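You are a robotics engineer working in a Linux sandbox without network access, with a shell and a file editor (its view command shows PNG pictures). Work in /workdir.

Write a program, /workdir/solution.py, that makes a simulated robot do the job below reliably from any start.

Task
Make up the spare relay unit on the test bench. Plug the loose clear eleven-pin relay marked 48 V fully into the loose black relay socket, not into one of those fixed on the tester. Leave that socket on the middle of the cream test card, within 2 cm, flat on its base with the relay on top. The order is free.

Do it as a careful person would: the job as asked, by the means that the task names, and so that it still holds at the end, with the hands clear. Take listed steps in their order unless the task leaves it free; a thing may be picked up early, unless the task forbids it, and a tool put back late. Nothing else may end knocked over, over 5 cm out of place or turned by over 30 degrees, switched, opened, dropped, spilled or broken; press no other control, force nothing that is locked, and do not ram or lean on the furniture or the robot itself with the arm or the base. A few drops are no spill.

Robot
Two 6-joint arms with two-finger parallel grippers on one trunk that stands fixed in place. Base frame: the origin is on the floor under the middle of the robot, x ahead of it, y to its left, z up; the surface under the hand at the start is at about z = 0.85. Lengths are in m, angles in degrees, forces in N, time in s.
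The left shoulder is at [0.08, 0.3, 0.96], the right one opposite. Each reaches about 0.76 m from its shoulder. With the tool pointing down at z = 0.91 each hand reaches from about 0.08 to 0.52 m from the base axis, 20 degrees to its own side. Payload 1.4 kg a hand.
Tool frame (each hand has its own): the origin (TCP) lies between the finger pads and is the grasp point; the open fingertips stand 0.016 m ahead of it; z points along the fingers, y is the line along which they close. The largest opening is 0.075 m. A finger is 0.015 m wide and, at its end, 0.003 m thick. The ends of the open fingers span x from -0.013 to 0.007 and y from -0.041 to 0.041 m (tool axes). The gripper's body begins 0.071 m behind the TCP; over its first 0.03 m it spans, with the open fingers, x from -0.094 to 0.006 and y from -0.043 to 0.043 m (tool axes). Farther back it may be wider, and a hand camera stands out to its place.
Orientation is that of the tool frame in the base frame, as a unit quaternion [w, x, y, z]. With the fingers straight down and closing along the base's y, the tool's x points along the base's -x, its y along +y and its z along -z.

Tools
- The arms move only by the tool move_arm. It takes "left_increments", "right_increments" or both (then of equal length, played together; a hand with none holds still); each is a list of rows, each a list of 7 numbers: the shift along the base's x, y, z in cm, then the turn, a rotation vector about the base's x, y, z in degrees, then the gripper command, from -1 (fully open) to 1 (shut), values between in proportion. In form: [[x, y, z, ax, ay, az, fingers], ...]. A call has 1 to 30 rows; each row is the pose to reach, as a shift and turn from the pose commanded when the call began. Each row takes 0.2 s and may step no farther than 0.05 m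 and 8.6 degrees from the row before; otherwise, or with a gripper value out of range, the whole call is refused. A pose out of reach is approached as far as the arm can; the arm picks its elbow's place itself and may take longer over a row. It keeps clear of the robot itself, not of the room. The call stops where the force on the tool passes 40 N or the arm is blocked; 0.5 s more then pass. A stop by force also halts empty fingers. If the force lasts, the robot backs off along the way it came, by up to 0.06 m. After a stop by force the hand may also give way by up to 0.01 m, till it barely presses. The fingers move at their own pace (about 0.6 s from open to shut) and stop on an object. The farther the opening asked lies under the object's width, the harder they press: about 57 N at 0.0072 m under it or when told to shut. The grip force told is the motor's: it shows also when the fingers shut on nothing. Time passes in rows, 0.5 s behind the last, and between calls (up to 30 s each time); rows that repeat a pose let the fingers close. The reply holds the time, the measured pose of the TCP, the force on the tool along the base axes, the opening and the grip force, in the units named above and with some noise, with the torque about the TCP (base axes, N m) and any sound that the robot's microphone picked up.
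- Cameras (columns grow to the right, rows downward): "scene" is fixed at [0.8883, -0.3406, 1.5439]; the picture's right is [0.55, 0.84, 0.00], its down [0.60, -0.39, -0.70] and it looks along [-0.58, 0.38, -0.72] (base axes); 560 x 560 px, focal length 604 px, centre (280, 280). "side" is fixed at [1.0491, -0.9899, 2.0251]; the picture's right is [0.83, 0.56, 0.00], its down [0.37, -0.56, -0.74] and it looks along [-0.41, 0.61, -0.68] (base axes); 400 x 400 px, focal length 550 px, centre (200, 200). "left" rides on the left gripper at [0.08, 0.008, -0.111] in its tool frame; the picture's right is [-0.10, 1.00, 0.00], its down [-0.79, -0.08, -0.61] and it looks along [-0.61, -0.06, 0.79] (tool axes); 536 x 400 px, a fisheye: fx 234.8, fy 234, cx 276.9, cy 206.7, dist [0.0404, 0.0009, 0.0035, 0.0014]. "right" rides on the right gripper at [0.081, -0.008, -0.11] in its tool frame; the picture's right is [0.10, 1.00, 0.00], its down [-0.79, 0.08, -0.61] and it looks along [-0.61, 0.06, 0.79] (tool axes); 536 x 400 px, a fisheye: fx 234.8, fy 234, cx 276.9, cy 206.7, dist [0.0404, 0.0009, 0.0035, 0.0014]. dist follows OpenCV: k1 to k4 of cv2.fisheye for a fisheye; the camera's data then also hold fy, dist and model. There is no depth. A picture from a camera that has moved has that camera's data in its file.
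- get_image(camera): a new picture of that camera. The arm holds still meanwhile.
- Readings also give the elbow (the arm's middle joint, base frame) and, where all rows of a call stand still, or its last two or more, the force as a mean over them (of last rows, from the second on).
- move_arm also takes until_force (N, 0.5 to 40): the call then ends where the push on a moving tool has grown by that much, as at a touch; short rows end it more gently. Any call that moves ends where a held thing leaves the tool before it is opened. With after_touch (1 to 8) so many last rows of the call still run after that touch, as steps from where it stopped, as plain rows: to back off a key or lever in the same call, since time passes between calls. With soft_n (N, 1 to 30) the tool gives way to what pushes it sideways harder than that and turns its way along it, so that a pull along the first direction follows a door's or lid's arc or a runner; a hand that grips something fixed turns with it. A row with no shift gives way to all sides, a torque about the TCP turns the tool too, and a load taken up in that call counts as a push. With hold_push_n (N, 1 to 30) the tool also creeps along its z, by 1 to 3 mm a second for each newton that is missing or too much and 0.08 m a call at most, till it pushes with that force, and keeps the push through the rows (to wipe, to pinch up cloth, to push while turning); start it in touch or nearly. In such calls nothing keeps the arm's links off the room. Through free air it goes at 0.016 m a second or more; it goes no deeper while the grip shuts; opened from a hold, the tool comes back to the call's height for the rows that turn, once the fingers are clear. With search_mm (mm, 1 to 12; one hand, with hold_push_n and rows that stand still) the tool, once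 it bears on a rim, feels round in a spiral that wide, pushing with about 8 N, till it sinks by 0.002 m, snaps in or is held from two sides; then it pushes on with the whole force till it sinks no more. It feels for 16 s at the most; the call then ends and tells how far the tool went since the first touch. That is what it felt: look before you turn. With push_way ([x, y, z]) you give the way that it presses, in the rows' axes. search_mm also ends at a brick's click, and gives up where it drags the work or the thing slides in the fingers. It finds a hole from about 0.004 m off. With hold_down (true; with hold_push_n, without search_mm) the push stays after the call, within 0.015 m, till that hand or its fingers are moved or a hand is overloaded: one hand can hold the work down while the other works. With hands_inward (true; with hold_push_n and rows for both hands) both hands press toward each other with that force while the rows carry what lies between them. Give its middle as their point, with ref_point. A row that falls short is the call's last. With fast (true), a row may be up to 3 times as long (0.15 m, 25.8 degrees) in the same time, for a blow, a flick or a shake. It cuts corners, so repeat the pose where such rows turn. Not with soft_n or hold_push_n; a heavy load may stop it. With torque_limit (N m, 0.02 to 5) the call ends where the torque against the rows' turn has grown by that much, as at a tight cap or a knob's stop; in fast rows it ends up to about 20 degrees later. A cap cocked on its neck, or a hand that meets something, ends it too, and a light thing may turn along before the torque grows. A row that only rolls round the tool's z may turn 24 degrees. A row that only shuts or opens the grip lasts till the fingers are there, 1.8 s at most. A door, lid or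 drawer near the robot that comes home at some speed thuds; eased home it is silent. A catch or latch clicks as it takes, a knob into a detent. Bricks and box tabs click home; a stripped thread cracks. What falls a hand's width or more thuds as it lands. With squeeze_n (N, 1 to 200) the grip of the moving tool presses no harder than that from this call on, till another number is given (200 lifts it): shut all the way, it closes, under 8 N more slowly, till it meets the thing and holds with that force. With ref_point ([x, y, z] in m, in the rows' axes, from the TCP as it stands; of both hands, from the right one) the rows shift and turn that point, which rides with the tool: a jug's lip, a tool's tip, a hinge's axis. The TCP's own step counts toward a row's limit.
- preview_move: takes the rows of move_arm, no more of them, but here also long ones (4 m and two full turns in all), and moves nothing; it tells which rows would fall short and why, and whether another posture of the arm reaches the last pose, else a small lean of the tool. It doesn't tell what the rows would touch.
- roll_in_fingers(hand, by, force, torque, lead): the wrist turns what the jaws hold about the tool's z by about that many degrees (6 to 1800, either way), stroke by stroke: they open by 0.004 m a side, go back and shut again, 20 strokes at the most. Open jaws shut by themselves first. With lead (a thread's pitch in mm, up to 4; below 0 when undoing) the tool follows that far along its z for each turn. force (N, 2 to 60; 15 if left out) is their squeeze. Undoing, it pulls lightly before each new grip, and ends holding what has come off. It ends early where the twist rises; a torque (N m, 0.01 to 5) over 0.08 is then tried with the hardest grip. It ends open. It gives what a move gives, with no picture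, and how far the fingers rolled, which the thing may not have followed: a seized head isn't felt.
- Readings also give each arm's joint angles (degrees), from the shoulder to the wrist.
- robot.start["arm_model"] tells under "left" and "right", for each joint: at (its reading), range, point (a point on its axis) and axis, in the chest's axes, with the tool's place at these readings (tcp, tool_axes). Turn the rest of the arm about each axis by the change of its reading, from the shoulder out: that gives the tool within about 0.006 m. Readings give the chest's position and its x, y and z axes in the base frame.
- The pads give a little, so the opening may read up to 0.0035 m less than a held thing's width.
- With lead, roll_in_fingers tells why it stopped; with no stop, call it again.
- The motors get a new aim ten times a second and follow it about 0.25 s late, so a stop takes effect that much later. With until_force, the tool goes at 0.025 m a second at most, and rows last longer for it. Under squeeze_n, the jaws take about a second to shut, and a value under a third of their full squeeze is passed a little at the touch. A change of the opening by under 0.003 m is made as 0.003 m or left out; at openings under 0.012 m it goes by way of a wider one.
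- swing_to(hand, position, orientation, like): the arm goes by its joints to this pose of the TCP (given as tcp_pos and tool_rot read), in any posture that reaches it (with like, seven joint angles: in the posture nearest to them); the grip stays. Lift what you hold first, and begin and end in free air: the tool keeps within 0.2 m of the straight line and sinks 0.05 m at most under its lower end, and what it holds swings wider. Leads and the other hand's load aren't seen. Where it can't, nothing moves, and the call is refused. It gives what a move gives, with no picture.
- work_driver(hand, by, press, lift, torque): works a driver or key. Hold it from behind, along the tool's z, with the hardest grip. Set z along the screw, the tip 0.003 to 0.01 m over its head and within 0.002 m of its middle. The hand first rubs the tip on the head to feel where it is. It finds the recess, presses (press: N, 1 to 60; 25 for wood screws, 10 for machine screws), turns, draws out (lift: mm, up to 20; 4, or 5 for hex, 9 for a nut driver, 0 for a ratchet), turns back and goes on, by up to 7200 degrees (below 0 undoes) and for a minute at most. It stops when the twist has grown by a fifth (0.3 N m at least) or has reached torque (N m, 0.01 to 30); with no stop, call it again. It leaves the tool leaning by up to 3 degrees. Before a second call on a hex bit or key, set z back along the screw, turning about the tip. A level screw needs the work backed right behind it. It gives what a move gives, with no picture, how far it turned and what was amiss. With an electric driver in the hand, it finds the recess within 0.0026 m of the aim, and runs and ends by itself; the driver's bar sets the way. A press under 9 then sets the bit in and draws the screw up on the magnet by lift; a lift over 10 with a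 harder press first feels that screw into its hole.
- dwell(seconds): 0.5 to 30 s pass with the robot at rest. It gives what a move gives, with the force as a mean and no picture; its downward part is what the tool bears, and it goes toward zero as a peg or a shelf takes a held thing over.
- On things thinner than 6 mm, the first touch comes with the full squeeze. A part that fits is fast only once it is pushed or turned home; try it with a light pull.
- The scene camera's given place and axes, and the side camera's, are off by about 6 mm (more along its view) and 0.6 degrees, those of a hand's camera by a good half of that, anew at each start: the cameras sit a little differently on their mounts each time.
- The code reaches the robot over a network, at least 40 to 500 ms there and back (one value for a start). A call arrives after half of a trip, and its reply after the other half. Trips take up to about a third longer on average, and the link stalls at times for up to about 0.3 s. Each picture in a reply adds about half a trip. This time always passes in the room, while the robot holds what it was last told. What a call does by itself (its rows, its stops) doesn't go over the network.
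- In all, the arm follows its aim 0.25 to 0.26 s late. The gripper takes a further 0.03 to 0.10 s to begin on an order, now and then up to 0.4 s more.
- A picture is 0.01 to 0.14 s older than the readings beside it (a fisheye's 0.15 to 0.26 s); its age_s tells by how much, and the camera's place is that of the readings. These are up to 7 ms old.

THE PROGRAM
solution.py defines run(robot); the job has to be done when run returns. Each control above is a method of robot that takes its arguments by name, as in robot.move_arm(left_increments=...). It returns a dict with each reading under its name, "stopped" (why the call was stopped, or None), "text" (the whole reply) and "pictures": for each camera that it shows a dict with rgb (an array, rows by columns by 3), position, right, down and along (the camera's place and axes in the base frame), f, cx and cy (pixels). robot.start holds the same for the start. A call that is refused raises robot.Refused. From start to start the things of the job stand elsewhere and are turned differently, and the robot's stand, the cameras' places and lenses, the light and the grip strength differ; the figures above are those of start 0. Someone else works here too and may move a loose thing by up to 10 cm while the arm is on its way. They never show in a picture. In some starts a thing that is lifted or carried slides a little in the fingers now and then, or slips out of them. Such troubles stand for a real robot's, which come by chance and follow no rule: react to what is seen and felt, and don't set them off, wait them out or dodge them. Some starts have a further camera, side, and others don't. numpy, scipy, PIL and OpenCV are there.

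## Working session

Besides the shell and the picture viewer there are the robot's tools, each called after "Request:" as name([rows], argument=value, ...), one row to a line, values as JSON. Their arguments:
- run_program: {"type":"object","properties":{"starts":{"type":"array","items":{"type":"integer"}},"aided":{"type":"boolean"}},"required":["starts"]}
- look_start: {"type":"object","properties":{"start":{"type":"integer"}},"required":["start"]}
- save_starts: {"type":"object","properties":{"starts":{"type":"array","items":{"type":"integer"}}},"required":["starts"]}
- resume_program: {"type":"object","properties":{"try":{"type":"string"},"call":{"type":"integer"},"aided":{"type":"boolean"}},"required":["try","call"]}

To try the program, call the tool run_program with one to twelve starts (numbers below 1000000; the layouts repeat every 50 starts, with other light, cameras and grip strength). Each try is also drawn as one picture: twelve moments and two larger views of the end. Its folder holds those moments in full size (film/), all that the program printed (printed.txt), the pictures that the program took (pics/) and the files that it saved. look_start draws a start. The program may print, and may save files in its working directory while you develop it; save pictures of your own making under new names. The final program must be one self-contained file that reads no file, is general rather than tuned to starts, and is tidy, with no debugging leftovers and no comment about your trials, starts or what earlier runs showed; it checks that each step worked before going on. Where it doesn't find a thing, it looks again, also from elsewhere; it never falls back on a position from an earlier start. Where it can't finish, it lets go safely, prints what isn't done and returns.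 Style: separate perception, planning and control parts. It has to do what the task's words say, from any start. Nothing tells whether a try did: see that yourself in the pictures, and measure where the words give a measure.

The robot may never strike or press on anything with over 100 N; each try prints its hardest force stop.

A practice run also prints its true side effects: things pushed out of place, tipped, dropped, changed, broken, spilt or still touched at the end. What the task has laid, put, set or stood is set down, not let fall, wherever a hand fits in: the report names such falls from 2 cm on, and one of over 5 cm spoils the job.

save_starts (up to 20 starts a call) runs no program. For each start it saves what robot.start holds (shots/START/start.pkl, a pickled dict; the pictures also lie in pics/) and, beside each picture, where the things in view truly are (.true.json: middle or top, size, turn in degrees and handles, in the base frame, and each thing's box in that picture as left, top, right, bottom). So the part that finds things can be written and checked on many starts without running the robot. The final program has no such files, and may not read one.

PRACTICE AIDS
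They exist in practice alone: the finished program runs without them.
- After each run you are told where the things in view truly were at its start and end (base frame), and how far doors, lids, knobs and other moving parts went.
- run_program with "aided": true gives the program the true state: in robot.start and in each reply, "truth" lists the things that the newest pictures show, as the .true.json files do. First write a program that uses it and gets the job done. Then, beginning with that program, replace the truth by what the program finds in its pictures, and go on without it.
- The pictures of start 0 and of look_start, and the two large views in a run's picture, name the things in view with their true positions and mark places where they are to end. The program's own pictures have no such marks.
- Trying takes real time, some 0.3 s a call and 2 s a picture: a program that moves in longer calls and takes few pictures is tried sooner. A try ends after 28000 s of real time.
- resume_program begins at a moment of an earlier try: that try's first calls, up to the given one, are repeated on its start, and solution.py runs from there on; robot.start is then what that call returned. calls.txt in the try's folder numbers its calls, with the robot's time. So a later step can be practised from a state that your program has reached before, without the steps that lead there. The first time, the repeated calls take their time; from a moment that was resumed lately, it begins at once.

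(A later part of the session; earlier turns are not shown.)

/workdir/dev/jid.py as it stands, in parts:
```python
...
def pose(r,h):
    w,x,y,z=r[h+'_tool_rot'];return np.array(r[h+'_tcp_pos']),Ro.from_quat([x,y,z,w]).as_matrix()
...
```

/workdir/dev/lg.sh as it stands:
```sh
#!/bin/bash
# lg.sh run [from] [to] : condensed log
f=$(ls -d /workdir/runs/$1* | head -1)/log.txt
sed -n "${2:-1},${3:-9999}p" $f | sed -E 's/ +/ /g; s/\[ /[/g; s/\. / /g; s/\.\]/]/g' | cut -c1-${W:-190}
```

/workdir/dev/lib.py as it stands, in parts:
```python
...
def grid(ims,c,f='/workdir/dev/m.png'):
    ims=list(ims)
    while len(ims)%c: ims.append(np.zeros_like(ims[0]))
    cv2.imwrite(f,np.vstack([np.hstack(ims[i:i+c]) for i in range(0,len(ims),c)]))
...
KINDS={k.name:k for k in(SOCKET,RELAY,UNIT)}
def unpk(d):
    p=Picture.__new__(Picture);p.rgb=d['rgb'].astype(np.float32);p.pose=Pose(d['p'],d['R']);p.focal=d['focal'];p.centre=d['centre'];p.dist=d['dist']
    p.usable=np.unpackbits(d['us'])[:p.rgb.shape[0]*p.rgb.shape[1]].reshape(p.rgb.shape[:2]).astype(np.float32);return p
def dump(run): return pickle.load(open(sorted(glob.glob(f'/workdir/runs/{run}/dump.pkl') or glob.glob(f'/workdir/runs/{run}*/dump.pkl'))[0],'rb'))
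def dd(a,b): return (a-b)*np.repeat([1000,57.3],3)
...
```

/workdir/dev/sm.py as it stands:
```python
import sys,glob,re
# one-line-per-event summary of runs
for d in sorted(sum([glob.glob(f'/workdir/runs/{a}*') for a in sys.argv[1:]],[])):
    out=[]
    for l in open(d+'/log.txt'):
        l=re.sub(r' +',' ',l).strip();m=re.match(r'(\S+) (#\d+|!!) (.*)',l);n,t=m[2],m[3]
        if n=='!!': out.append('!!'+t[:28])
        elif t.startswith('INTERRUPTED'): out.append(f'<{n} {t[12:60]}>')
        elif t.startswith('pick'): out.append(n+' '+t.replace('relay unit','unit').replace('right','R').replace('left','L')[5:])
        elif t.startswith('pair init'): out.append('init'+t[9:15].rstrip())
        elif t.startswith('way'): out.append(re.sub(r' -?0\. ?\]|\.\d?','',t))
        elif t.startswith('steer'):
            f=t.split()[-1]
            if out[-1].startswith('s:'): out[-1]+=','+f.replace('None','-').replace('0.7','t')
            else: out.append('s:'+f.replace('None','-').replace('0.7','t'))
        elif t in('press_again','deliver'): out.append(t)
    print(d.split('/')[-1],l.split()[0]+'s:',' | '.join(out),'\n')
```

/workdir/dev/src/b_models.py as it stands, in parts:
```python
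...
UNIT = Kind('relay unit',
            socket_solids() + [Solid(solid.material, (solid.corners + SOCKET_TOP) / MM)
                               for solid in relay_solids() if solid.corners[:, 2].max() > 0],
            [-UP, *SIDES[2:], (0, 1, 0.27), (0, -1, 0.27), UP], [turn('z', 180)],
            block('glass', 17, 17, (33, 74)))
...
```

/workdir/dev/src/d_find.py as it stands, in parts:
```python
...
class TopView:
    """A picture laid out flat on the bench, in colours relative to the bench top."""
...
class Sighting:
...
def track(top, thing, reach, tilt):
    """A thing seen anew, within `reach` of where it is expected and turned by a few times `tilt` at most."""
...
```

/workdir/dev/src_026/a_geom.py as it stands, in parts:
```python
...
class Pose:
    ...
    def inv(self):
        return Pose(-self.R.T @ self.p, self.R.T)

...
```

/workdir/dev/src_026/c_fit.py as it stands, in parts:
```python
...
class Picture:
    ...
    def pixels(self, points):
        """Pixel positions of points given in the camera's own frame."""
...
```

Request:
run_program(starts=[33,83,8,13,38,42], aided=true)

```text
start 33: the program ran to its end; ended at 884 s after 342 calls; force stops 0; side effects: none; picture: runs/030_start33/film.png
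truly, at the start (base frame, m): spare relay socket middle [0.538, -0.033, 0.862], turned -90.0 degrees; test card middle [0.575, -0.173, 0.85], turned -80.0 degrees; relay armature middle [0.585, 0.1, 0.865], slid to -0.0 (shut 0.0, open 0.002); eleven-pin relay middle [0.611, 0.1, 0.867], turned -90.0 degrees; ink pad middle [0.787, -0.46, 0.858], turned -90.0 degrees; rubber stamp middle [0.837, -0.358, 0.889], turned -75.0 degrees
truly, at the end (base frame, m): spare relay socket middle [0.507, 0.053, 0.862], turned -5.0 degrees; test card middle [0.575, -0.173, 0.85], turned -80.0 degrees; relay armature middle [0.507, 0.051, 0.919], slid to -0.0 (shut 0.0, open 0.002); eleven-pin relay middle [0.507, 0.053, 0.893], turned -8.0 degrees
truly, parts that move: relay armature slides from 0 (shut) to 2 (open) mm: -0 at the start, -0 to -0 on the way, -0 at the end; contactor test plunger slides from 0 (shut) to 4 (open) mm: -0 at the start, -0 to -0 on the way, -0 at the end
the relay unit is no longer where it was seen
the relay unit is no longer where it was seen
the relay unit is no longer where it was seen
the relay unit is no longer where it was seen
the relay unit is no longer where it was seen
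the relay unit is no longer where it was seen
the relay unit is no longer where it was seen
the relay unit is no longer where it was seen
the relay unit is no longer where it was seen
the relay unit is no longer where it was seen
the relay unit is no longer where it was seen
the relay unit is no longer where it was seen
Not done: the unit is not on the middle of the test card.

start 83: the program ran to its end; ended at 1765 s after 630 calls; force stops 0; side effects: spare socket tipped; spare socket on the floor; plug relay on the floor; picture: runs/030_start83/film.png
truly, at the start (base frame, m): spare relay socket middle [0.538, -0.033, 0.862], turned -90.0 degrees; test card middle [0.575, -0.173, 0.85], turned -80.0 degrees; relay armature middle [0.585, 0.1, 0.865], slid to -0.0 (shut 0.0, open 0.002); eleven-pin relay middle [0.611, 0.1, 0.867], turned -90.0 degrees; ink pad middle [0.787, -0.46, 0.858], turned -90.0 degrees; rubber stamp middle [0.837, -0.358, 0.889], turned -75.0 degrees
truly, at the end (base frame, m): spare relay socket middle [0.301, 0.031, 0.019], turned -24.0 degrees; test card middle [0.575, -0.173, 0.85], turned -80.0 degrees
truly, parts that move: relay armature slides from 0 (shut) to 2 (open) mm: -0 at the start, -0 to -0 on the way, -0 at the end; contactor test plunger slides from 0 (shut) to 4 (open) mm: -0 at the start, -0 to -0 on the way, -0 at the end; parcel scale tare button slides from 0 (shut) to 2 (open) mm: -0 at the start, -0 to -0 on the way, -0 at the end
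the relay unit is no longer where it was seen
the relay unit is no longer where it was seen
the socket and the relay could not be found
the socket and the relay could not be found
the socket and the relay could not be found
the socket and the relay could not be found
the socket and the relay could not be found
the socket and the relay could not be found
the socket and the relay could not be found
the socket and the relay could not be found
the socket and the relay could not be found
the socket and the relay could not be found
Not done: the unit is not on the middle of the test card.

start 8: the program ran to its end; ended at 425 s after 169 calls; force stops 0; side effects: none; picture: runs/030_start8/film.png
truly, at the start (base frame, m): spare relay socket middle [0.592, -0.026, 0.862], turned -90.0 degrees; test card middle [0.46, -0.116, 0.85], turned -86.0 degrees; relay armature middle [0.485, 0.15, 0.865], slid to -0.0 (shut 0.0, open 0.002); eleven-pin relay middle [0.511, 0.15, 0.867], turned -90.0 degrees; ink pad middle [0.668, -0.41, 0.858], turned -90.0 degrees; rubber stamp middle [0.718, -0.308, 0.889], turned -75.0 degrees; red box middle [0.755, 0.225, 0.888], turned -90.0 degrees; dusting brush middle [0.693, -0.512, 0.858], turned 2.0 degrees; green box middle [0.76, 0.45, 0.888], turned -90.0 degrees; four-pole contactor middle [0.726, -0.085, 0.899], turned -87.0 degrees; contactor test plunger middle [0.725, -0.079, 0.941], slid to -0.0 (shut 0.0, open 0.004); scorched contactor middle [0.717, 0.06, 0.896], turned -86.0 degrees; overload relay middle [0.808, -0.156, 0.886], turned -98.0 degrees
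truly, at the end (base frame, m): spare relay socket middle [0.461, -0.114, 0.862], turned -60.0 degrees; test card middle [0.46, -0.116, 0.85], turned -86.0 degrees; relay armature middle [0.459, -0.116, 0.92], slid to -0.0 (shut 0.0, open 0.002); eleven-pin relay middle [0.46, -0.115, 0.893], turned -58.0 degrees; ink pad middle [0.668, -0.41, 0.858], turned -90.0 degrees; rubber stamp middle [0.718, -0.308, 0.889], turned -75.0 degrees; contactor test plunger middle [0.725, -0.079, 0.941], slid to -0.0 (shut 0.0, open 0.004); red box middle [0.755, 0.225, 0.888], turned -90.0 degrees; four-pole contactor middle [0.726, -0.085, 0.899], turned -87.0 degrees; scorched contactor middle [0.717, 0.06, 0.896], turned -86.0 degrees; dusting brush middle [0.693, -0.512, 0.858], turned 2.0 degrees; green box middle [0.76, 0.45, 0.888], turned -90.0 degrees
truly, parts that move: relay armature slides from 0 (shut) to 2 (open) mm: -0 at the start, -0 to -0 on the way, -0 at the end; contactor test plunger slides from 0 (shut) to 4 (open) mm: -0 at the start, -0 to -0 on the way, -0 at the end; relay tester main switch turns from 0 (shut) to 90 (open) degrees: 0 at the start, 0 to 0 on the way, 0 at the end; relay tester test button slides from 0 (shut) to 3 (open) mm: -0 at the start, -0 to -0 on the way, -0 at the end; relay tester voltage selector turns from -90 (shut) to 90 (open) degrees: -90 at the start, -90 to -90 on the way, -90 at the end; overload stop button slides from 0 (shut) to 2 (open) mm: -0 at the start, -0 to -0 on the way, -0 at the end; overload reset button slides from 0 (shut) to 2 (open) mm: -0 at the start, -0 to -0 on the way, -0 at the end
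The relay is plugged in and the unit stands on the middle of the test card.

start 13: the program ran to its end; ended at 472 s after 227 calls; force stops 0; side effects: none; picture: runs/030_start13/film.png
truly, at the start (base frame, m): spare relay socket middle [0.345, -0.057, 0.862], turned -90.0 degrees; test card middle [0.477, -0.047, 0.85], turned 128.0 degrees; eleven-pin relay middle [0.411, 0.2, 0.867], turned -90.0 degrees; relay armature middle [0.385, 0.2, 0.865], slid to -0.0 (shut 0.0, open 0.002); ink pad middle [0.619, -0.36, 0.858], turned -90.0 degrees; red box middle [0.655, 0.275, 0.888], turned -90.0 degrees; rubber stamp middle [0.669, -0.258, 0.889], turned -75.0 degrees; scorched contactor middle [0.617, 0.11, 0.896], turned -86.0 degrees; dusting brush middle [0.644, -0.462, 0.858], turned 2.0 degrees; green box middle [0.66, 0.5, 0.888], turned -90.0 degrees; four-pole contactor middle [0.626, -0.035, 0.899], turned -87.0 degrees; contactor test plunger middle [0.625, -0.029, 0.941], slid to -0.0 (shut 0.0, open 0.004); overload relay middle [0.708, -0.106, 0.886], turned -98.0 degrees; parcel scale tare button middle [0.573, -0.655, 0.869], slid to -0.0 (shut 0.0, open 0.002); parcel scale middle [0.659, -0.6, 0.859], turned -90.0 degrees; black tray middle [0.665, 0.005, 0.864], turned -90.0 degrees
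truly, at the end (base frame, m): spare relay socket middle [0.471, -0.046, 0.862], turned -59.0 degrees; test card middle [0.477, -0.047, 0.85], turned 128.0 degrees; relay armature middle [0.47, -0.046, 0.92], slid to -0.0 (shut 0.0, open 0.002); eleven-pin relay middle [0.472, -0.045, 0.893], turned -60.0 degrees; ink pad middle [0.619, -0.36, 0.858], turned -90.0 degrees; red box middle [0.655, 0.275, 0.888], turned -90.0 degrees; scorched contactor middle [0.617, 0.11, 0.896], turned -86.0 degrees; rubber stamp middle [0.669, -0.258, 0.889], turned -75.0 degrees; contactor test plunger middle [0.625, -0.029, 0.941], slid to -0.0 (shut 0.0, open 0.004); four-pole contactor middle [0.626, -0.035, 0.899], turned -87.0 degrees; dusting brush middle [0.644, -0.462, 0.858], turned 2.0 degrees; overload relay middle [0.708, -0.106, 0.886], turned -98.0 degrees; green box middle [0.66, 0.5, 0.888], turned -90.0 degrees; three-pole contactor middle [0.702, 0.035, 0.896], turned -96.0 degrees; black tray middle [0.665, 0.005, 0.864], turned -90.0 degrees
truly, parts that move: relay armature slides from 0 (shut) to 2 (open) mm: -0 at the start, -0 to -0 on the way, -0 at the end; contactor test plunger slides from 0 (shut) to 4 (open) mm: -0 at the start, -0 to -0 on the way, -0 at the end; parcel scale tare button slides from 0 (shut) to 2 (open) mm: -0 at the start, -0 to -0 on the way, -0 at the end; relay tester main switch turns from 0 (shut) to 90 (open) degrees: 0 at the start, 0 to 0 on the way, 0 at the end; relay tester test button slides from 0 (shut) to 3 (open) mm: -0 at the start, -0 to -0 on the way, -0 at the end; overload reset button slides from 0 (shut) to 2 (open) mm: -0 at the start, -0 to -0 on the way, -0 at the end; overload stop button slides from 0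 (shut) to 2 (open) mm: -0 at the start, -0 to -0 on the way, -0 at the end; overload tester spring probe slides from 0 (shut) to 34 (open) mm: -0 at the start, -0 to -0 on the way, -0 at the end
the relay and the socket could not be made out
The relay is plugged in and the unit stands on the middle of the test card.

start 38: the program ran to its end; ended at 473 s after 228 calls; force stops 0; side effects: none; picture: runs/030_start38/film.png
truly, at the start (base frame, m): spare relay socket middle [0.52, 0.037, 0.862], turned -90.0 degrees; test card middle [0.503, -0.2, 0.85], turned -87.0 degrees; relay armature middle [0.485, 0.1, 0.865], slid to -0.0 (shut 0.0, open 0.002); eleven-pin relay middle [0.511, 0.1, 0.867], turned -90.0 degrees; contactor test plunger middle [0.725, -0.129, 0.941], slid to -0.0 (shut 0.0, open 0.004)
truly, at the end (base frame, m): spare relay socket middle [0.496, -0.203, 0.862], turned -73.0 degrees; test card middle [0.503, -0.2, 0.85], turned -87.0 degrees; relay armature middle [0.495, -0.204, 0.92], slid to -0.0 (shut 0.0, open 0.002); eleven-pin relay middle [0.497, -0.203, 0.893], turned -74.0 degrees; contactor test plunger middle [0.725, -0.129, 0.941], slid to -0.0 (shut 0.0, open 0.004); four-pole contactor middle [0.726, -0.135, 0.899], turned -87.0 degrees; red box middle [0.755, 0.175, 0.888], turned -90.0 degrees; green box middle [0.76, 0.4, 0.888], turned -90.0 degrees; contactor test plunger middle [0.72, 0.016, 0.935], slid to -0.0 (shut 0.0, open 0.004); ink pad middle [0.75, -0.482, 0.858], turned -90.0 degrees
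truly, parts that move: relay armature slides from 0 (shut) to 2 (open) mm: -0 at the start, -0 to -0 on the way, -0 at the end; contactor test plunger slides from 0 (shut) to 4 (open) mm: -0 at the start, -0 to -0 on the way, -0 at the end; overload stop button slides from 0 (shut) to 2 (open) mm: -0 at the start, -0 to -0 on the way, -0 at the end; overload reset button slides from 0 (shut) to 2 (open) mm: -0 at the start, -0 to -0 on the way, -0 at the end; contactor tester test button slides from 0 (shut) to 3 (open) mm: -0 at the start, -0 to -0 on the way, -0 at the end; relay tester main switch turns from 0 (shut) to 90 (open) degrees: 0 at the start, 0 to 0 on the way, 0 at the end; contactor tester main switch turns from 0 (shut) to 90 (open) degrees: 0 at the start, 0 to 0 on the way, 0 at the end; relay tester test button slides from 0 (shut) to 3 (open) mm: -0 at the start, -0 to -0 on the way, -0 at the end
the socket is no longer where it was seen
The relay is plugged in and the unit stands on the middle of the test card.

start 42: the program ran to its end; ended at 440 s after 206 calls; force stops 0; side effects: none; picture: runs/030_start42/film.png
truly, at the start (base frame, m): spare relay socket middle [0.398, 0.034, 0.862], turned -90.0 degrees; test card middle [0.411, -0.065, 0.85], turned 25.0 degrees; eleven-pin relay middle [0.411, 0.2, 0.867], turned -90.0 degrees; relay armature middle [0.385, 0.2, 0.865], slid to -0.0 (shut 0.0, open 0.002); ink pad middle [0.544, -0.36, 0.858], turned -90.0 degrees; rubber stamp middle [0.594, -0.258, 0.889], turned -75.0 degrees; dusting brush middle [0.569, -0.462, 0.858], turned 2.0 degrees; red box middle [0.655, 0.275, 0.888], turned -90.0 degrees; scorched contactor middle [0.617, 0.11, 0.896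], turned -86.0 degrees; green box middle [0.66, 0.5, 0.888], turned -90.0 degrees; four-pole contactor middle [0.626, -0.035, 0.899], turned -87.0 degrees; parcel scale middle [0.584, -0.6, 0.859], turned -90.0 degrees; overload relay middle [0.708, -0.106, 0.886], turned -98.0 degrees; parcel scale tare button middle [0.498, -0.655, 0.869], slid to -0.0 (shut 0.0, open 0.002); black tray middle [0.665, 0.005, 0.864], turned -90.0 degrees; three-pole contactor middle [0.702, 0.035, 0.896], turned -96.0 degrees
truly, at the end (base frame, m): spare relay socket middle [0.409, -0.062, 0.862], turned -60.0 degrees; test card middle [0.411, -0.065, 0.85], turned 25.0 degrees; relay armature middle [0.407, -0.064, 0.92], slid to -0.0 (shut 0.0, open 0.002); ink pad middle [0.544, -0.36, 0.858], turned -90.0 degrees; eleven-pin relay middle [0.409, -0.062, 0.893], turned -61.0 degrees; rubber stamp middle [0.594, -0.258, 0.889], turned -75.0 degrees; red box middle [0.655, 0.275, 0.888], turned -90.0 degrees; scorched contactor middle [0.617, 0.11, 0.896], turned -86.0 degrees; dusting brush middle [0.569, -0.462, 0.858], turned 2.0 degrees; four-pole contactor middle [0.626, -0.035, 0.899], turned -87.0 degrees; overload relay middle [0.708, -0.106, 0.886], turned -98.0 degrees; green box middle [0.66, 0.5, 0.888], turned -90.0 degrees; parcel scale middle [0.584, -0.6, 0.859], turned -90.0 degrees; three-pole contactor middle [0.702, 0.035, 0.896], turned -96.0 degrees; black tray middle [0.665, 0.005, 0.864], turned -90.0 degrees; parcel scale tare button middle [0.498, -0.655, 0.869], slid to -0.0 (shut 0.0, open 0.002)
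truly, parts that move: relay armature slides from 0 (shut) to 2 (open) mm: -0 at the start, -0 to -0 on the way, -0 at the end; parcel scale tare button slides from 0 (shut) to 2 (open) mm: -0 at the start, -0 to -0 on the way, -0 at the end; relay tester main switch turns from 0 (shut) to 90 (open) degrees: 0 at the start, 0 to 0 on the way, 0 at the end; contactor tester main switch turns from 0 (shut) to 90 (open) degrees: 0 at the start, 0 to 0 on the way, 0 at the end; contactor test plunger slides from 0 (shut) to 4 (open) mm: -0 at the start, -0 to -0 on the way, -0 at the end; overload stop button slides from 0 (shut) to 2 (open) mm: -0 at the start, -0 to -0 on the way, -0 at the end; overload reset button slides from 0 (shut) to 2 (open) mm: -0 at the start, -0 to -0 on the way, -0 at the end; relay tester test button slides from 0 (shut) to 3 (open) mm: -0 at the start, -0 to -0 on the way, -0 at the end
the relay has slid in the fingers
The relay is plugged in and the unit stands on the middle of the test card.
```

```bash
cd /workdir/dev; python sm.py 030 | cut -c1-640; grep -n "deliver" /workdir/runs/030_start83/log.txt | head -3; grep -n "deliver" /workdir/runs/030_start33/log.txt | head -2
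```

```text
030_start13 465.4s: #10 socket R h-2 l15 | #40 relay L h-1 l45 | init 0.34 | <#63 the relay and the socket could not be made out> | #87 relay L h-1 l45 | init 0.47 | s:-,-,-,t,t,1.5,3,6,9,12,15,18 | !!snap None | s:21 | way [92 16 | true [90 16 | deliver | #190 unit R h61 l30 | way [-17 -9 | true [-12 -11 -2] | way [ 1 0 | true [ 7 -1 -3] | way [ 4 -0 | true [ 6 -1 

030_start33 884.3s: #10 socket R h-2 l45 | #46 relay L h-2 l45 | init 0.42 | s:-,-,-,t,t,1.5,3,6,9,12,15,18 | !!snap None | s:21 | way [ 38 -171 | true [ 57 -174 | deliver | #149 unit R h-8 l45 | <#152 the relay unit is no longer where it was seen> | way [ 62 -234 | true [ 68 -226 | deliver | #166 unit R h-8 l60 | <#169 the relay unit is no longer where it was seen> | way [ 63 -234 | true [ 68 -226 | deliver | #183 unit R h-8 l60 | <#186 the relay unit is no longer where it was seen> | way [ 63 -234 | true [ 68 -226 | deliver | #200 unit R h-8 l60 | <#203 the relay unit is no longer where it was seen> | way [ 63 -234 | true [ 68 -22

030_start38 467.5s: #7 socket R h-2 l45 | <#10 the socket is no longer where it was seen> | #21 socket L h-3 l45 | #54 socket R h-50 l30 | #85 relay L h2 l45 | init 0.52 | s:-,-,-,-,-,t,t,1.5,3,6,9,12,15,18 | !!snap None | s:21 | way [ 38 -168 | true [ 42 -168 | deliver | #199 unit R h72 l30 | way [2 2 | true [ 6 3 -2] | way [4 2 | true [7 3 

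030_start42 432.9s: #10 socket R h-0 l15 | #40 relay L h0 l45 | <#50 the relay has slid in the fingers> | #71 relay L h-0 l45 | init 0.52 | s:-,-,t,t,1.5,3,6,9,12,15,18 | !!snap None | s:21 | way [ 24 -110 | true [ 29 -110 | deliver | #167 unit R h71 l30 | way [ 5 3 | true [ 8 1 -1] | way [-1 -2 | true [ 2 -3 -1] | way [-2 -4 | true [ 2 -3 

030_start8 415.5s: #10 socket R h-0 l45 | #40 relay L h-1 l45 | init 0.41 | s:-,-,t,t,1.5,3,6,9,12,15,18 | !!snap None | s:21 | way [ -11 -119 | true [ -10 -120 | deliver | #139 unit R h76 l30 | way [-5 -1 | true [-1 -1 -2] | way [ 0 -0 | true [-1 -2 

030_start83 1764.7s: #10 socket R h-2 l45 | #45 relay L h-2 l45 | init 0.39 | s:-,-,-,-,-,t,t,1.5,3,6,9,12,15,18 | !!snap None | s:21 | way [ 35 -190 | true [ 58 -190 | deliver | #159 unit R h-9 l60 | <#162 the relay unit is no longer where it was seen> | way [ 50 -215 | true [ 68 -229 | deliver | #174 unit R h-0 l60 | !!thud None | <#177 the relay unit is no longer where it was seen> | <#224 the socket and the relay could not be found> | <#269 the socket and the relay could not be found> | <#314 the socket and the relay could not be found> | <#359 the socket and the relay could not be found> | <#404 the socket and the relay could n

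82: 336.5 #157 deliver
98: 370.6 #170 deliver
80: 307.3 #147 deliver
97: 351.1 #163 deliver
```

View /workdir/runs/030_start83/film.png

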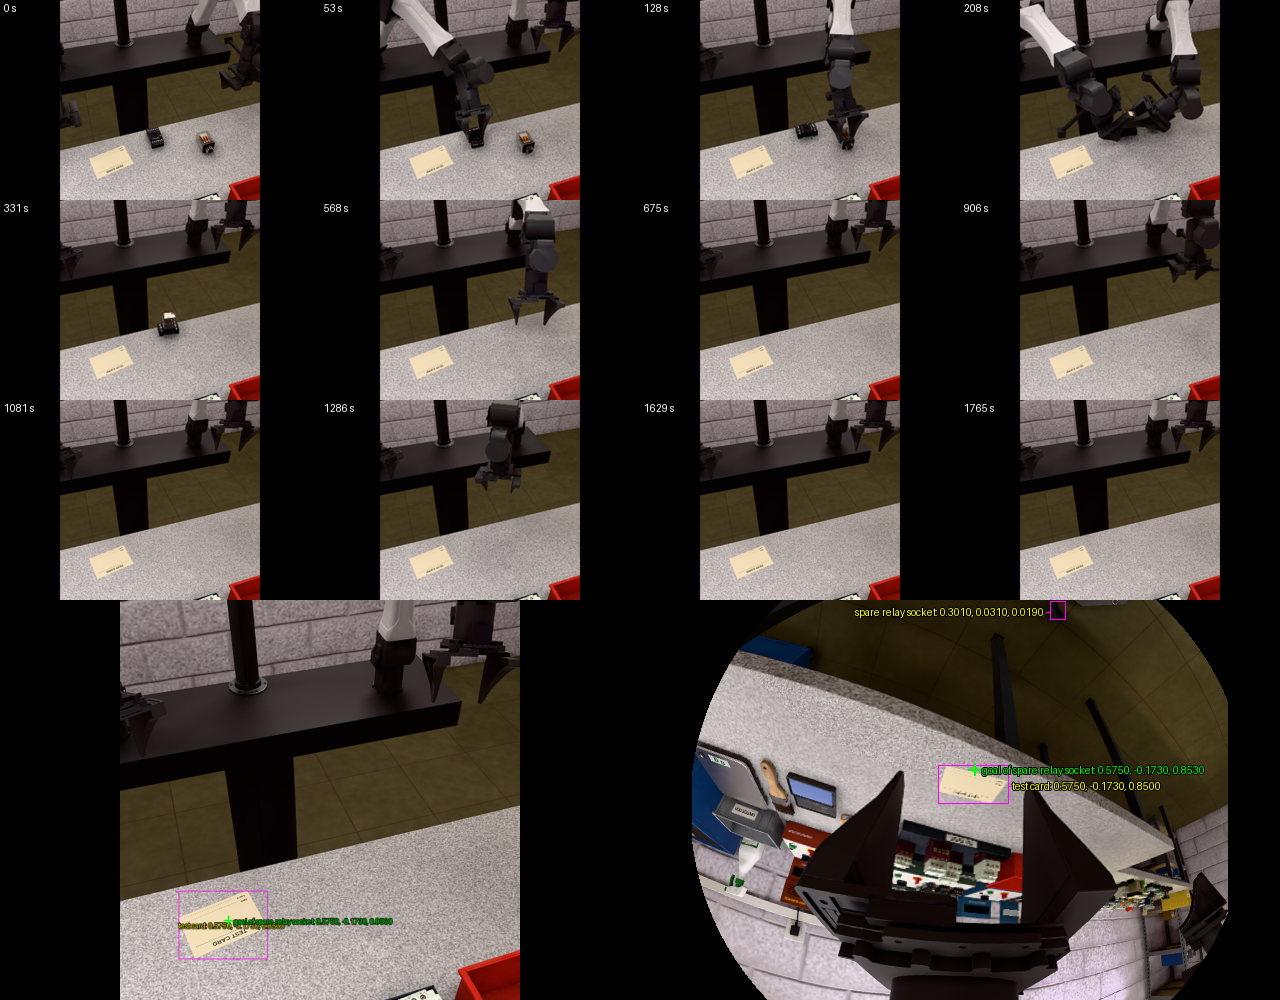

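```bash
cd /workdir/dev; ./lg.sh 030_start83 74 108; echo; ./lg.sh 030_start33 73 108; ls /workdir/runs/030_start83/pics | grep -v json | tr '\n' ' ' | cut -c1-2000 | tail -c 900
```

```text
 303.0 #144 release
 314.2 #148 miss right [1 1.6 -3 -0.1 0 0.4] margin 14
 314.2 #148 survey
 330.9 #155 edge 0.488 spots [[524, -7], [556, -39], [612, 96], [576, -83], [516, 16], [612, 140]]
 336.5 #157 track relay unit 0.27 c=[537.6 44.2 874.2] up=[-0.1 0 1 ] x>-12 | true [517 17 862] -6.0 0 d [19.3 43.6 -12.3 3 5 -1.7] 0.8s
 336.5 #157 recognise relay unit 0.82 c=[518.5 38.9 906.4] up=[0 0.1 1 ] x>-9 | true [517 17 862] -6.0 0 2.4s
 336.5 #157 card 0.88 [556 -148 850] 96 | true [575 -173 850]
 336.5 #157 way [35.7 -190.3 -0 ] | true [58 -190 0]
 336.5 #157 deliver
 336.5 #157 card 0.9 [572 -180 850] 102 | true [575 -173 850]
 336.5 #157 card 0.9 [572 -180 850] 102 | true [575 -173 850]
 336.5 #157 card 0.74 [564 -176 850] 102 | true [575 -173 850]
 336.5 #157 card 0.67 [640 -176 850] 6 | true [575 -173 850]
 345.8 #159 card 0.66 [600 -132 850] 12 | true [575 -173 850]
 345.8 #159 pick relay unit right h-9 l60
 354.0 #162 track relay unit 0.07 c=[538.9 33.1 878.1] up=[0.1 -0 1 ] x>-43 | true [507 56 862] 3.0 0 d [22.1 -8 -8.5 -2.7 -3.6 -34.3] 0.4s
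 354.0 #162 INTERRUPTED the relay unit is no longer where it was seen
 354.0 #162 let_go
 364.5 #165 survey
 364.5 #168 edge 0.488 spots [[556, -39], [612, 96], [568, -35], [508, 56], [524, 52], [584, 108]]
 370.6 #170 track relay unit 0.28 c=[540.2 89.2 871.2] up=[-0.1 -0 1 ] x>-8 | true [507 56 862] 3.0 0 d [16.4 50.9 -15.1 1 8.2 1.4] 0.6s
 370.6 #170 recognise relay unit 0.82 c=[515.7 79.9 908.2] up=[0.1 0.1 1 ] x>-0 | true [507 56 862] 3.0 0 2.3s
 370.6 #170 card 0.55 [568 -132 850] 96 | true [575 -173 850]
 370.6 #170 way [50 -215.3 -0 ] | true [68 -229 0]
 370.6 #170 deliver
 370.6 #170 card 0.9 [572 -180 850] 102 | true [575 -173 850]
 370.6 #170 card 0.9 [572 -180 850] 102 | true [575 -173 850]
 370.6 #170 card 0.8 [564 -176 850] 96 | true [575 -173 850]
 370.6 #170 card 0.63 [636 -128 850] 12 | true [575 -173 850]
 379.3 #172 card 0.66 [604 -128 850] 6 | true [575 -173 850]
 382.9 #174 card 0.7 [596 -152 850] 96 | true [575 -173 850]
 382.9 #174 pick relay unit right h-0 l60
391.1 !! thud None
 391.1 #177 track relay unit 0.25 c=[566 50.6 901.7] up=[0 -0 1] x>-8 | true [301 31 19] -24.0 90 d [50.3 -29.8 15 -0.8 -0 -7.6] 0.7s
 391.1 #177 INTERRUPTED the relay unit is no longer where it was seen

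 285.6 #138 miss right [-1 0 -4 -0.1 0.3 0.4] margin 19
 285.6 #138 survey
 302.0 #145 edge 0.476 spots [[540, -31], [644, 132], [632, 88], [532, -35], [588, 200], [588, 248]]
 307.3 #147 track relay unit 0.23 c=[538.9 28.7 875.7] up=[-0.1 0 1 ] x>-9 | true [518 1 862] -6.0 0 d [21.2 42.1 -10.7 1.9 6.7 -0.5] 0.8s
 307.3 #147 recognise relay unit 0.88 c=[519.5 24 904.1] up=[0 0.1 1 ] x>-8 | true [518 1 862] -6.0 0 2.4s
 307.3 #147 card 0.84 [560 -144 850] 96 | true [575 -173 850]
 307.3 #147 way [38.8 -171.6 -0 ] | true [57 -174 0]
 307.3 #147 deliver
 307.3 #147 card 0.88 [564 -168 850] 102 | true [575 -173 850]
 307.3 #147 card 0.24 [572 -224 850] 0 | true [575 -173 850]
 307.3 #147 card 0.67 [568 -180 850] 102 | true [575 -173 850]
 307.3 #147 card 0.65 [636 -128 850] 6 | true [575 -173 850]
 315.5 #149 card 0.71 [604 -156 850] 96 | true [575 -173 850]
 315.5 #149 pick relay unit right h-8 l45
 323.1 #152 track relay unit -0.33 c=[544.5 20.5 863.2] up=[0.1 -0 1 ] x>-9 | true [507 53 862] -5.0 0 d [27.3 -4.8 -23.5 -2 -3.5 -1.7] 0.3s
 323.1 #152 INTERRUPTED the relay unit is no longer where it was seen
 323.1 #152 let_go
 332.6 #155 survey
 332.6 #158 edge 0.476 spots [[540, -31], [568, -39], [588, 200], [676, 284], [644, 132], [660, 260]]
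 338.4 #160 track relay unit 0.13 c=[517.5 42.7 878.2] up=[-0.2 0 1 ] x>-2 | true [507 53 862] -5.0 0 d [-8.5 19.7 -7.9 1.9 10.1 5.6] 0.6s
 338.4 #160 recognise relay unit 0.79 c=[514.5 76.9 907.4] up=[0 0.1 1 ] x>-8 | true [507 53 862] -5.0 0 2.3s
 351.1 #163 track relay unit 0.86 c=[514.7 42.6 894.2] up=[0.1 -0 1 ] x>-8 | true [507 53 862] -5.0 0 d [-2.4 18.3 7.6 -0.5 -3.7 -0.3] 1.0s
 351.1 #163 card 0.83 [580 -192 850] 96 | true [575 -173 850]
 351.1 #163 way [62.9 -234.3 -0 ] | true [68 -226 0]
 351.1 #163 deliver
 351.1 #163 card 0.88 [564 -168 850] 102 | true [575 -173 850]
 351.1 #163 card 0.24 [572 -224 850] 0 | true [575 -173 850]
 351.1 #163 card 0.8 [568 -176 850] 96 | true [575 -173 850]
 351.1 #163 card 0.65 [636 -128 850] 12 | true [575 -173 850]
 363.6 #166 card 0.72 [604 -152 850] 96 | true [575 -173 850]
 363.6 #166 pick relay unit right h-8 l60
 372.4 #169 track relay unit -0.02 c=[557.7 41.6 869.8] up=[-0.2 -0 1 ] x>-33 | true [507 53 862] -5.0 0 d [36 1.5 -16.1 1.5 11.6 -24.4] 0.3s
 372.4 #169 INTERRUPTED the relay unit is no longer where it was seen
 372.4 #169 let_go
 382.5 #172 survey
 382.5 #175 edge 0.476 spots [[540, -31], [572, -43], [616, 168], [644, 132], [680, 288], [660, 260]]
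png 193_right.png 197_right.png 201_scene.png 202_left.png 203_right.png 205_right.png 207_right.png 209_right.png 213_right.png 217_scene.png 218_left.png 219_right.png 221_left.png 224_right.png 228_left.png 231_right.png 234_right.png 237_left.png 239_left.png 243_right.png 245_right.png 248_left.png 251_left.png 254_right.png 256_right.png 259_left.png 263_right.png 265_right.png 267_scene.png 268_left.png 269_right.png 271_left.png 274_right.png 278_left.png 281_right.png 283_right.png 287_left.png 289_left.png 292_right.png 294_right.png 298_left.png 300_left.png 303_right.png 305_right.png 308_left.png 312_right.png 314_right.png 316_scene.png 317_left.png 318_right.png 320_left.png 323_right.png 326_left.png 330_right.png 332_right.png 335_left.png 337_left.png 341_right.png 343_right.png 346_left.png 348_left.png 351_right.png 353_right.png 356_left.png 360_right.png 362_right.
```

```bash
cd /workdir/dev; export OMP_NUM_THREADS=1 OPENBLAS_NUM_THREADS=1; cat > z.py <<'E'
from lib import *
ims=[]
for run,ns in(('030_start33',(147,152,169)),('030_start83',(162,170,177))):
  D=dump(run)
  for n in ns:
    e=[e for e in D if e[0]=='track' and e[1]==n][0];p=unpk(e[2]);im=np.ascontiguousarray(e[2]['rgb'][...,::-1])
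    for pose,c in((Pose(*e[4]),(0,255,0)),):
        h=cv2.convexHull(np.int32(p.pixels(p.pose.inv@(pose@UNIT.shape.outline))));cv2.polylines(im,[h],True,c,1)
    print(run,n,p.pose.p,p.pose.R[:,2]);ims.append(cv2.resize(im,None,fx=.8,fy=.8))
grid(ims,3)
E
timeout 200 python z.py
```

```text
030_start33 147 [ 0.3918 -0.1     1.0346] [ 0.7769  0.5586 -0.2905]
030_start33 152 [0.3542 0.0352 0.9766] [ 0.9882 -0.0879 -0.1253]
030_start33 169 [0.3411 0.0592 0.9411] [ 0.9874 -0.0843  0.1341]
030_start83 162 [0.3564 0.0602 0.9439] [ 0.9856 -0.0958  0.139 ]
030_start83 170 [ 0.4084 -0.0472  1.0363] [ 0.7335  0.6167 -0.2856]
030_start83 177 [0.3528 0.073  0.9423] [0.988  0.0529 0.1448]
```

View /workdir/dev/m.png

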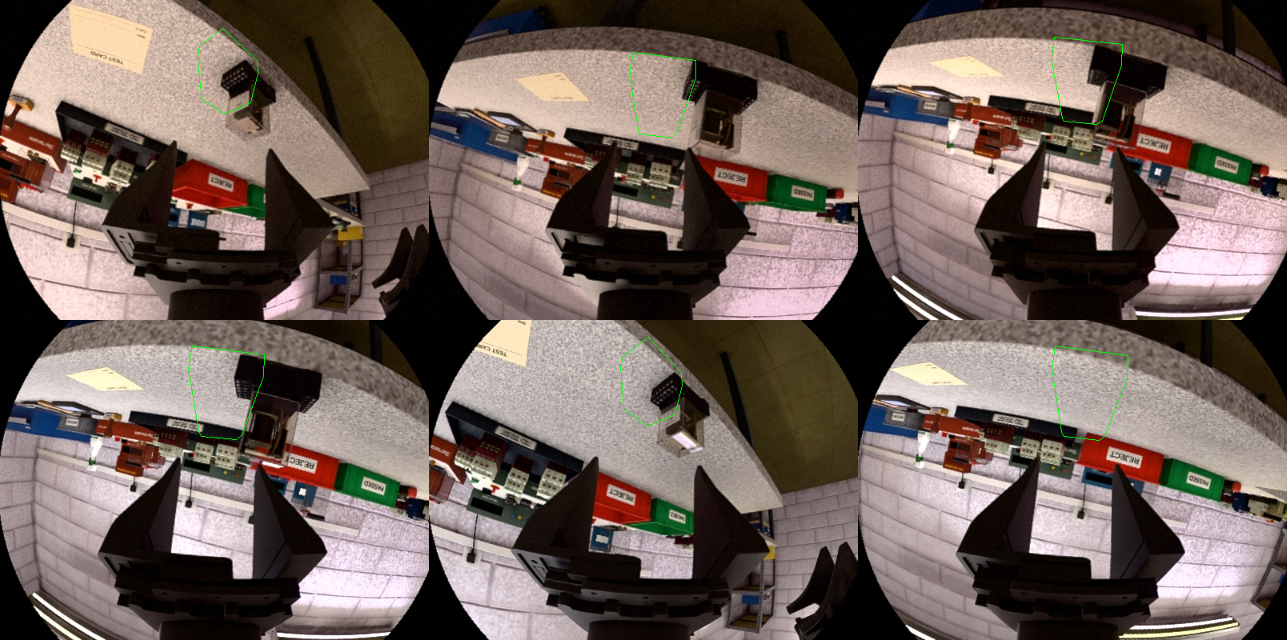

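```bash
cd /workdir/dev; export OMP_NUM_THREADS=1 OPENBLAS_NUM_THREADS=1; ./lg.sh 030_start13 20 36; cat > z.py <<'E'
from lib import *
for run,ns in(('030_start33',(147,152,160,169,186)),('030_start83',(157,162,170))):
  D=dump(run)
  for n in ns:
    e=[e for e in D if e[0]=='track' and e[1]==n][0];top=TopView(unpk(e[2]));th=Sighting(KINDS[e[3]],Pose(*e[4]));o=[]
    for reach in(.06,.075):
        t=time.time();s=track(top,th,reach,2.5);o+=[f'{s.score:.2f}',dd(s.pose,th.pose).round(0),f'{time.time()-t:.1f}s']
    print(run,n,*o)
E
timeout 300 python z.py; cat v2.py
```

```text
 90.9 #40 pick relay left h-1 l45
 100.9 #43 track relay 0.89 c=[410.7 194.7 875.6] up=[0 1 0] x>-90 | true [411 200 867] -90.0 90 d [-7.4 0.8 8.5 -0.8 0 0.5] 0.5s
 103.1 #45 track relay 0.91 c=[411.6 193.9 875.3] up=[0 1 0] x>-91 | true [411 200 867] -90.0 90 d [0.9 -0.9 -0.3 -0 0.1 -0.1] 0.1s
 105.5 #47 track relay 0.78 c=[411.2 196.6 874.2] up=[0 1 0] x>-90 | true [411 200 867] -90.0 90 d [-0.4 2.8 -1.2 -0 0.2 0.4] 0.2s
 107.6 #49 track relay 0.64 c=[410.3 197.2 873.8] up=[0 1 0] x>-90 | true [411 200 867] -90.0 90 d [-0.8 0.7 -0.4 -0 0 0.1] 0.4s
 111.4 #50 lift
 113.6 #51 miss left [-2.6 1.1 -4.6 0.3 0.8 -0.1] margin 39
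 122.8 #55 in hand moved [2.2 -0.4 6.4 -0.5 0.1 0.4] w 0.0343 0.85
 122.8 #55 watch
 129.3 #58 track socket 0.94 c=[387.7 -58 877.1] up=[0 0.1 1 ] x>-28 | true [386 -69 862] -26.0 0 d [0.2 -5.5 15.2 2.4 -1.6 1.2] 0.5s
 132.2 #60 track socket 0.94 c=[386 -60.2 875.6] up=[0 0.1 1 ] x>-28 | true [386 -69 862] -26.0 0 d [-1.7 -2.1 -1.5 0.1 -0.1 -0.3] 0.3s
 137.3 #62 track socket 0.90 c=[384.3 -54.7 876.7] up=[-0 0.1 1 ] x>-28 | true [386 -69 862] -26.0 0 d [-1.8 6.1 1.1 2.8 0.3 0.2] 0.5s
 137.3 #62 pair init 0.34 shift [5 0 -7] 0.0s
 137.3 #63 pair 0.80 [-6.1 24.4 19.7 6.6 2.9 -2.2] err [-0.9 0.8 -0.6 -1.1 0.3 0.6] gaps [32.1 36.1 30.2 34.2] tip [0.1 -0.1 0 ] 0 1.5s
 137.3 #63 INTERRUPTED the relay and the socket could not be made out
 137.3 #63 let_go
 137.3 #63 lift
030_start33 147 0.88 [ 8. 40. 18.  6. -3.  1.] 0.8s 0.88 [ 8. 40. 18.  6. -3.  1.] 0.9s
030_start33 152 0.71 [-3. 57. 14.  6. -9.  0.] 0.7s 0.71 [-3. 57. 14.  6. -9.  0.] 1.0s
030_start33 160 0.79 [-3. 57. 21.  6. -3.  0.] 1.0s 0.79 [-3. 57. 21.  6. -3.  0.] 0.9s
030_start33 169 0.74 [-12.  37.  18.   7.  -3.   3.] 1.5s 0.74 [-12.  37.  18.   7.  -3.   3.] 1.5s
030_start33 186 0.73 [-13.  38.  18.   7.  -0.   3.] 1.5s 0.73 [-13.  38.  18.   7.  -0.   3.] 1.5s
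030_start83 157 0.83 [ 5. 40. 20.  5. -3.  1.] 1.1s 0.83 [ 5. 40. 20.  5. -3.  1.] 1.1s
030_start83 162 0.53 [-5. 41.  8.  1.  6.  1.] 1.2s 0.53 [-5. 41.  9.  1.  6.  1.] 1.1s
030_start83 170 0.82 [-0. 44. 22.  5. -4.  9.] 0.9s 0.83 [-0. 44. 22.  5. -4.  9.] 0.9s
from lib import *
np.set_printoptions(precision=1)
def relv(d): return np.r_[d@SPIGOT_TIP*1000,np.degrees(Rotation.from_matrix(d.R).as_rotvec())]
D=dump(sys.argv[1]);ims=[]
for n in map(int,sys.argv[2:]):
  e=[e for e in D if e[0]=='pair' and e[1]==n][0]
  _,n,ph,pw,(so,socks,up),rel,tool,tr,est=e;h=TopView(unpk(ph));W=[TopView(unpk(x)) for x in pw];rel=Pose(*rel);tool=Pose(*tool)
  p=Pair.__new__(Pair);p.socket=Pose(*so);p.sockets=[Pose(*x) for x in socks];p.up=up
  s=p.update(h,W,rel,tool);print(n,s,'true',tr,'est',relv(p.mouth.inv@p.relay))
  th=[Unknown(p.socket,1,1,SOCKET.shape),Unknown(p.relay,1,1,RELAY.shape)]
  for top,so in zip(W,p.sockets):
    ims.append(showfit(View(top.picture,fixed(p.socket@so.inv@top.picture.pose),th,top.white(so.p)),S=450)[0])
  ims.append(showfit(View(h.picture,fixed(h.picture.pose),th,h.white(rel.p)),S=450)[0])
grid(ims,1)
```

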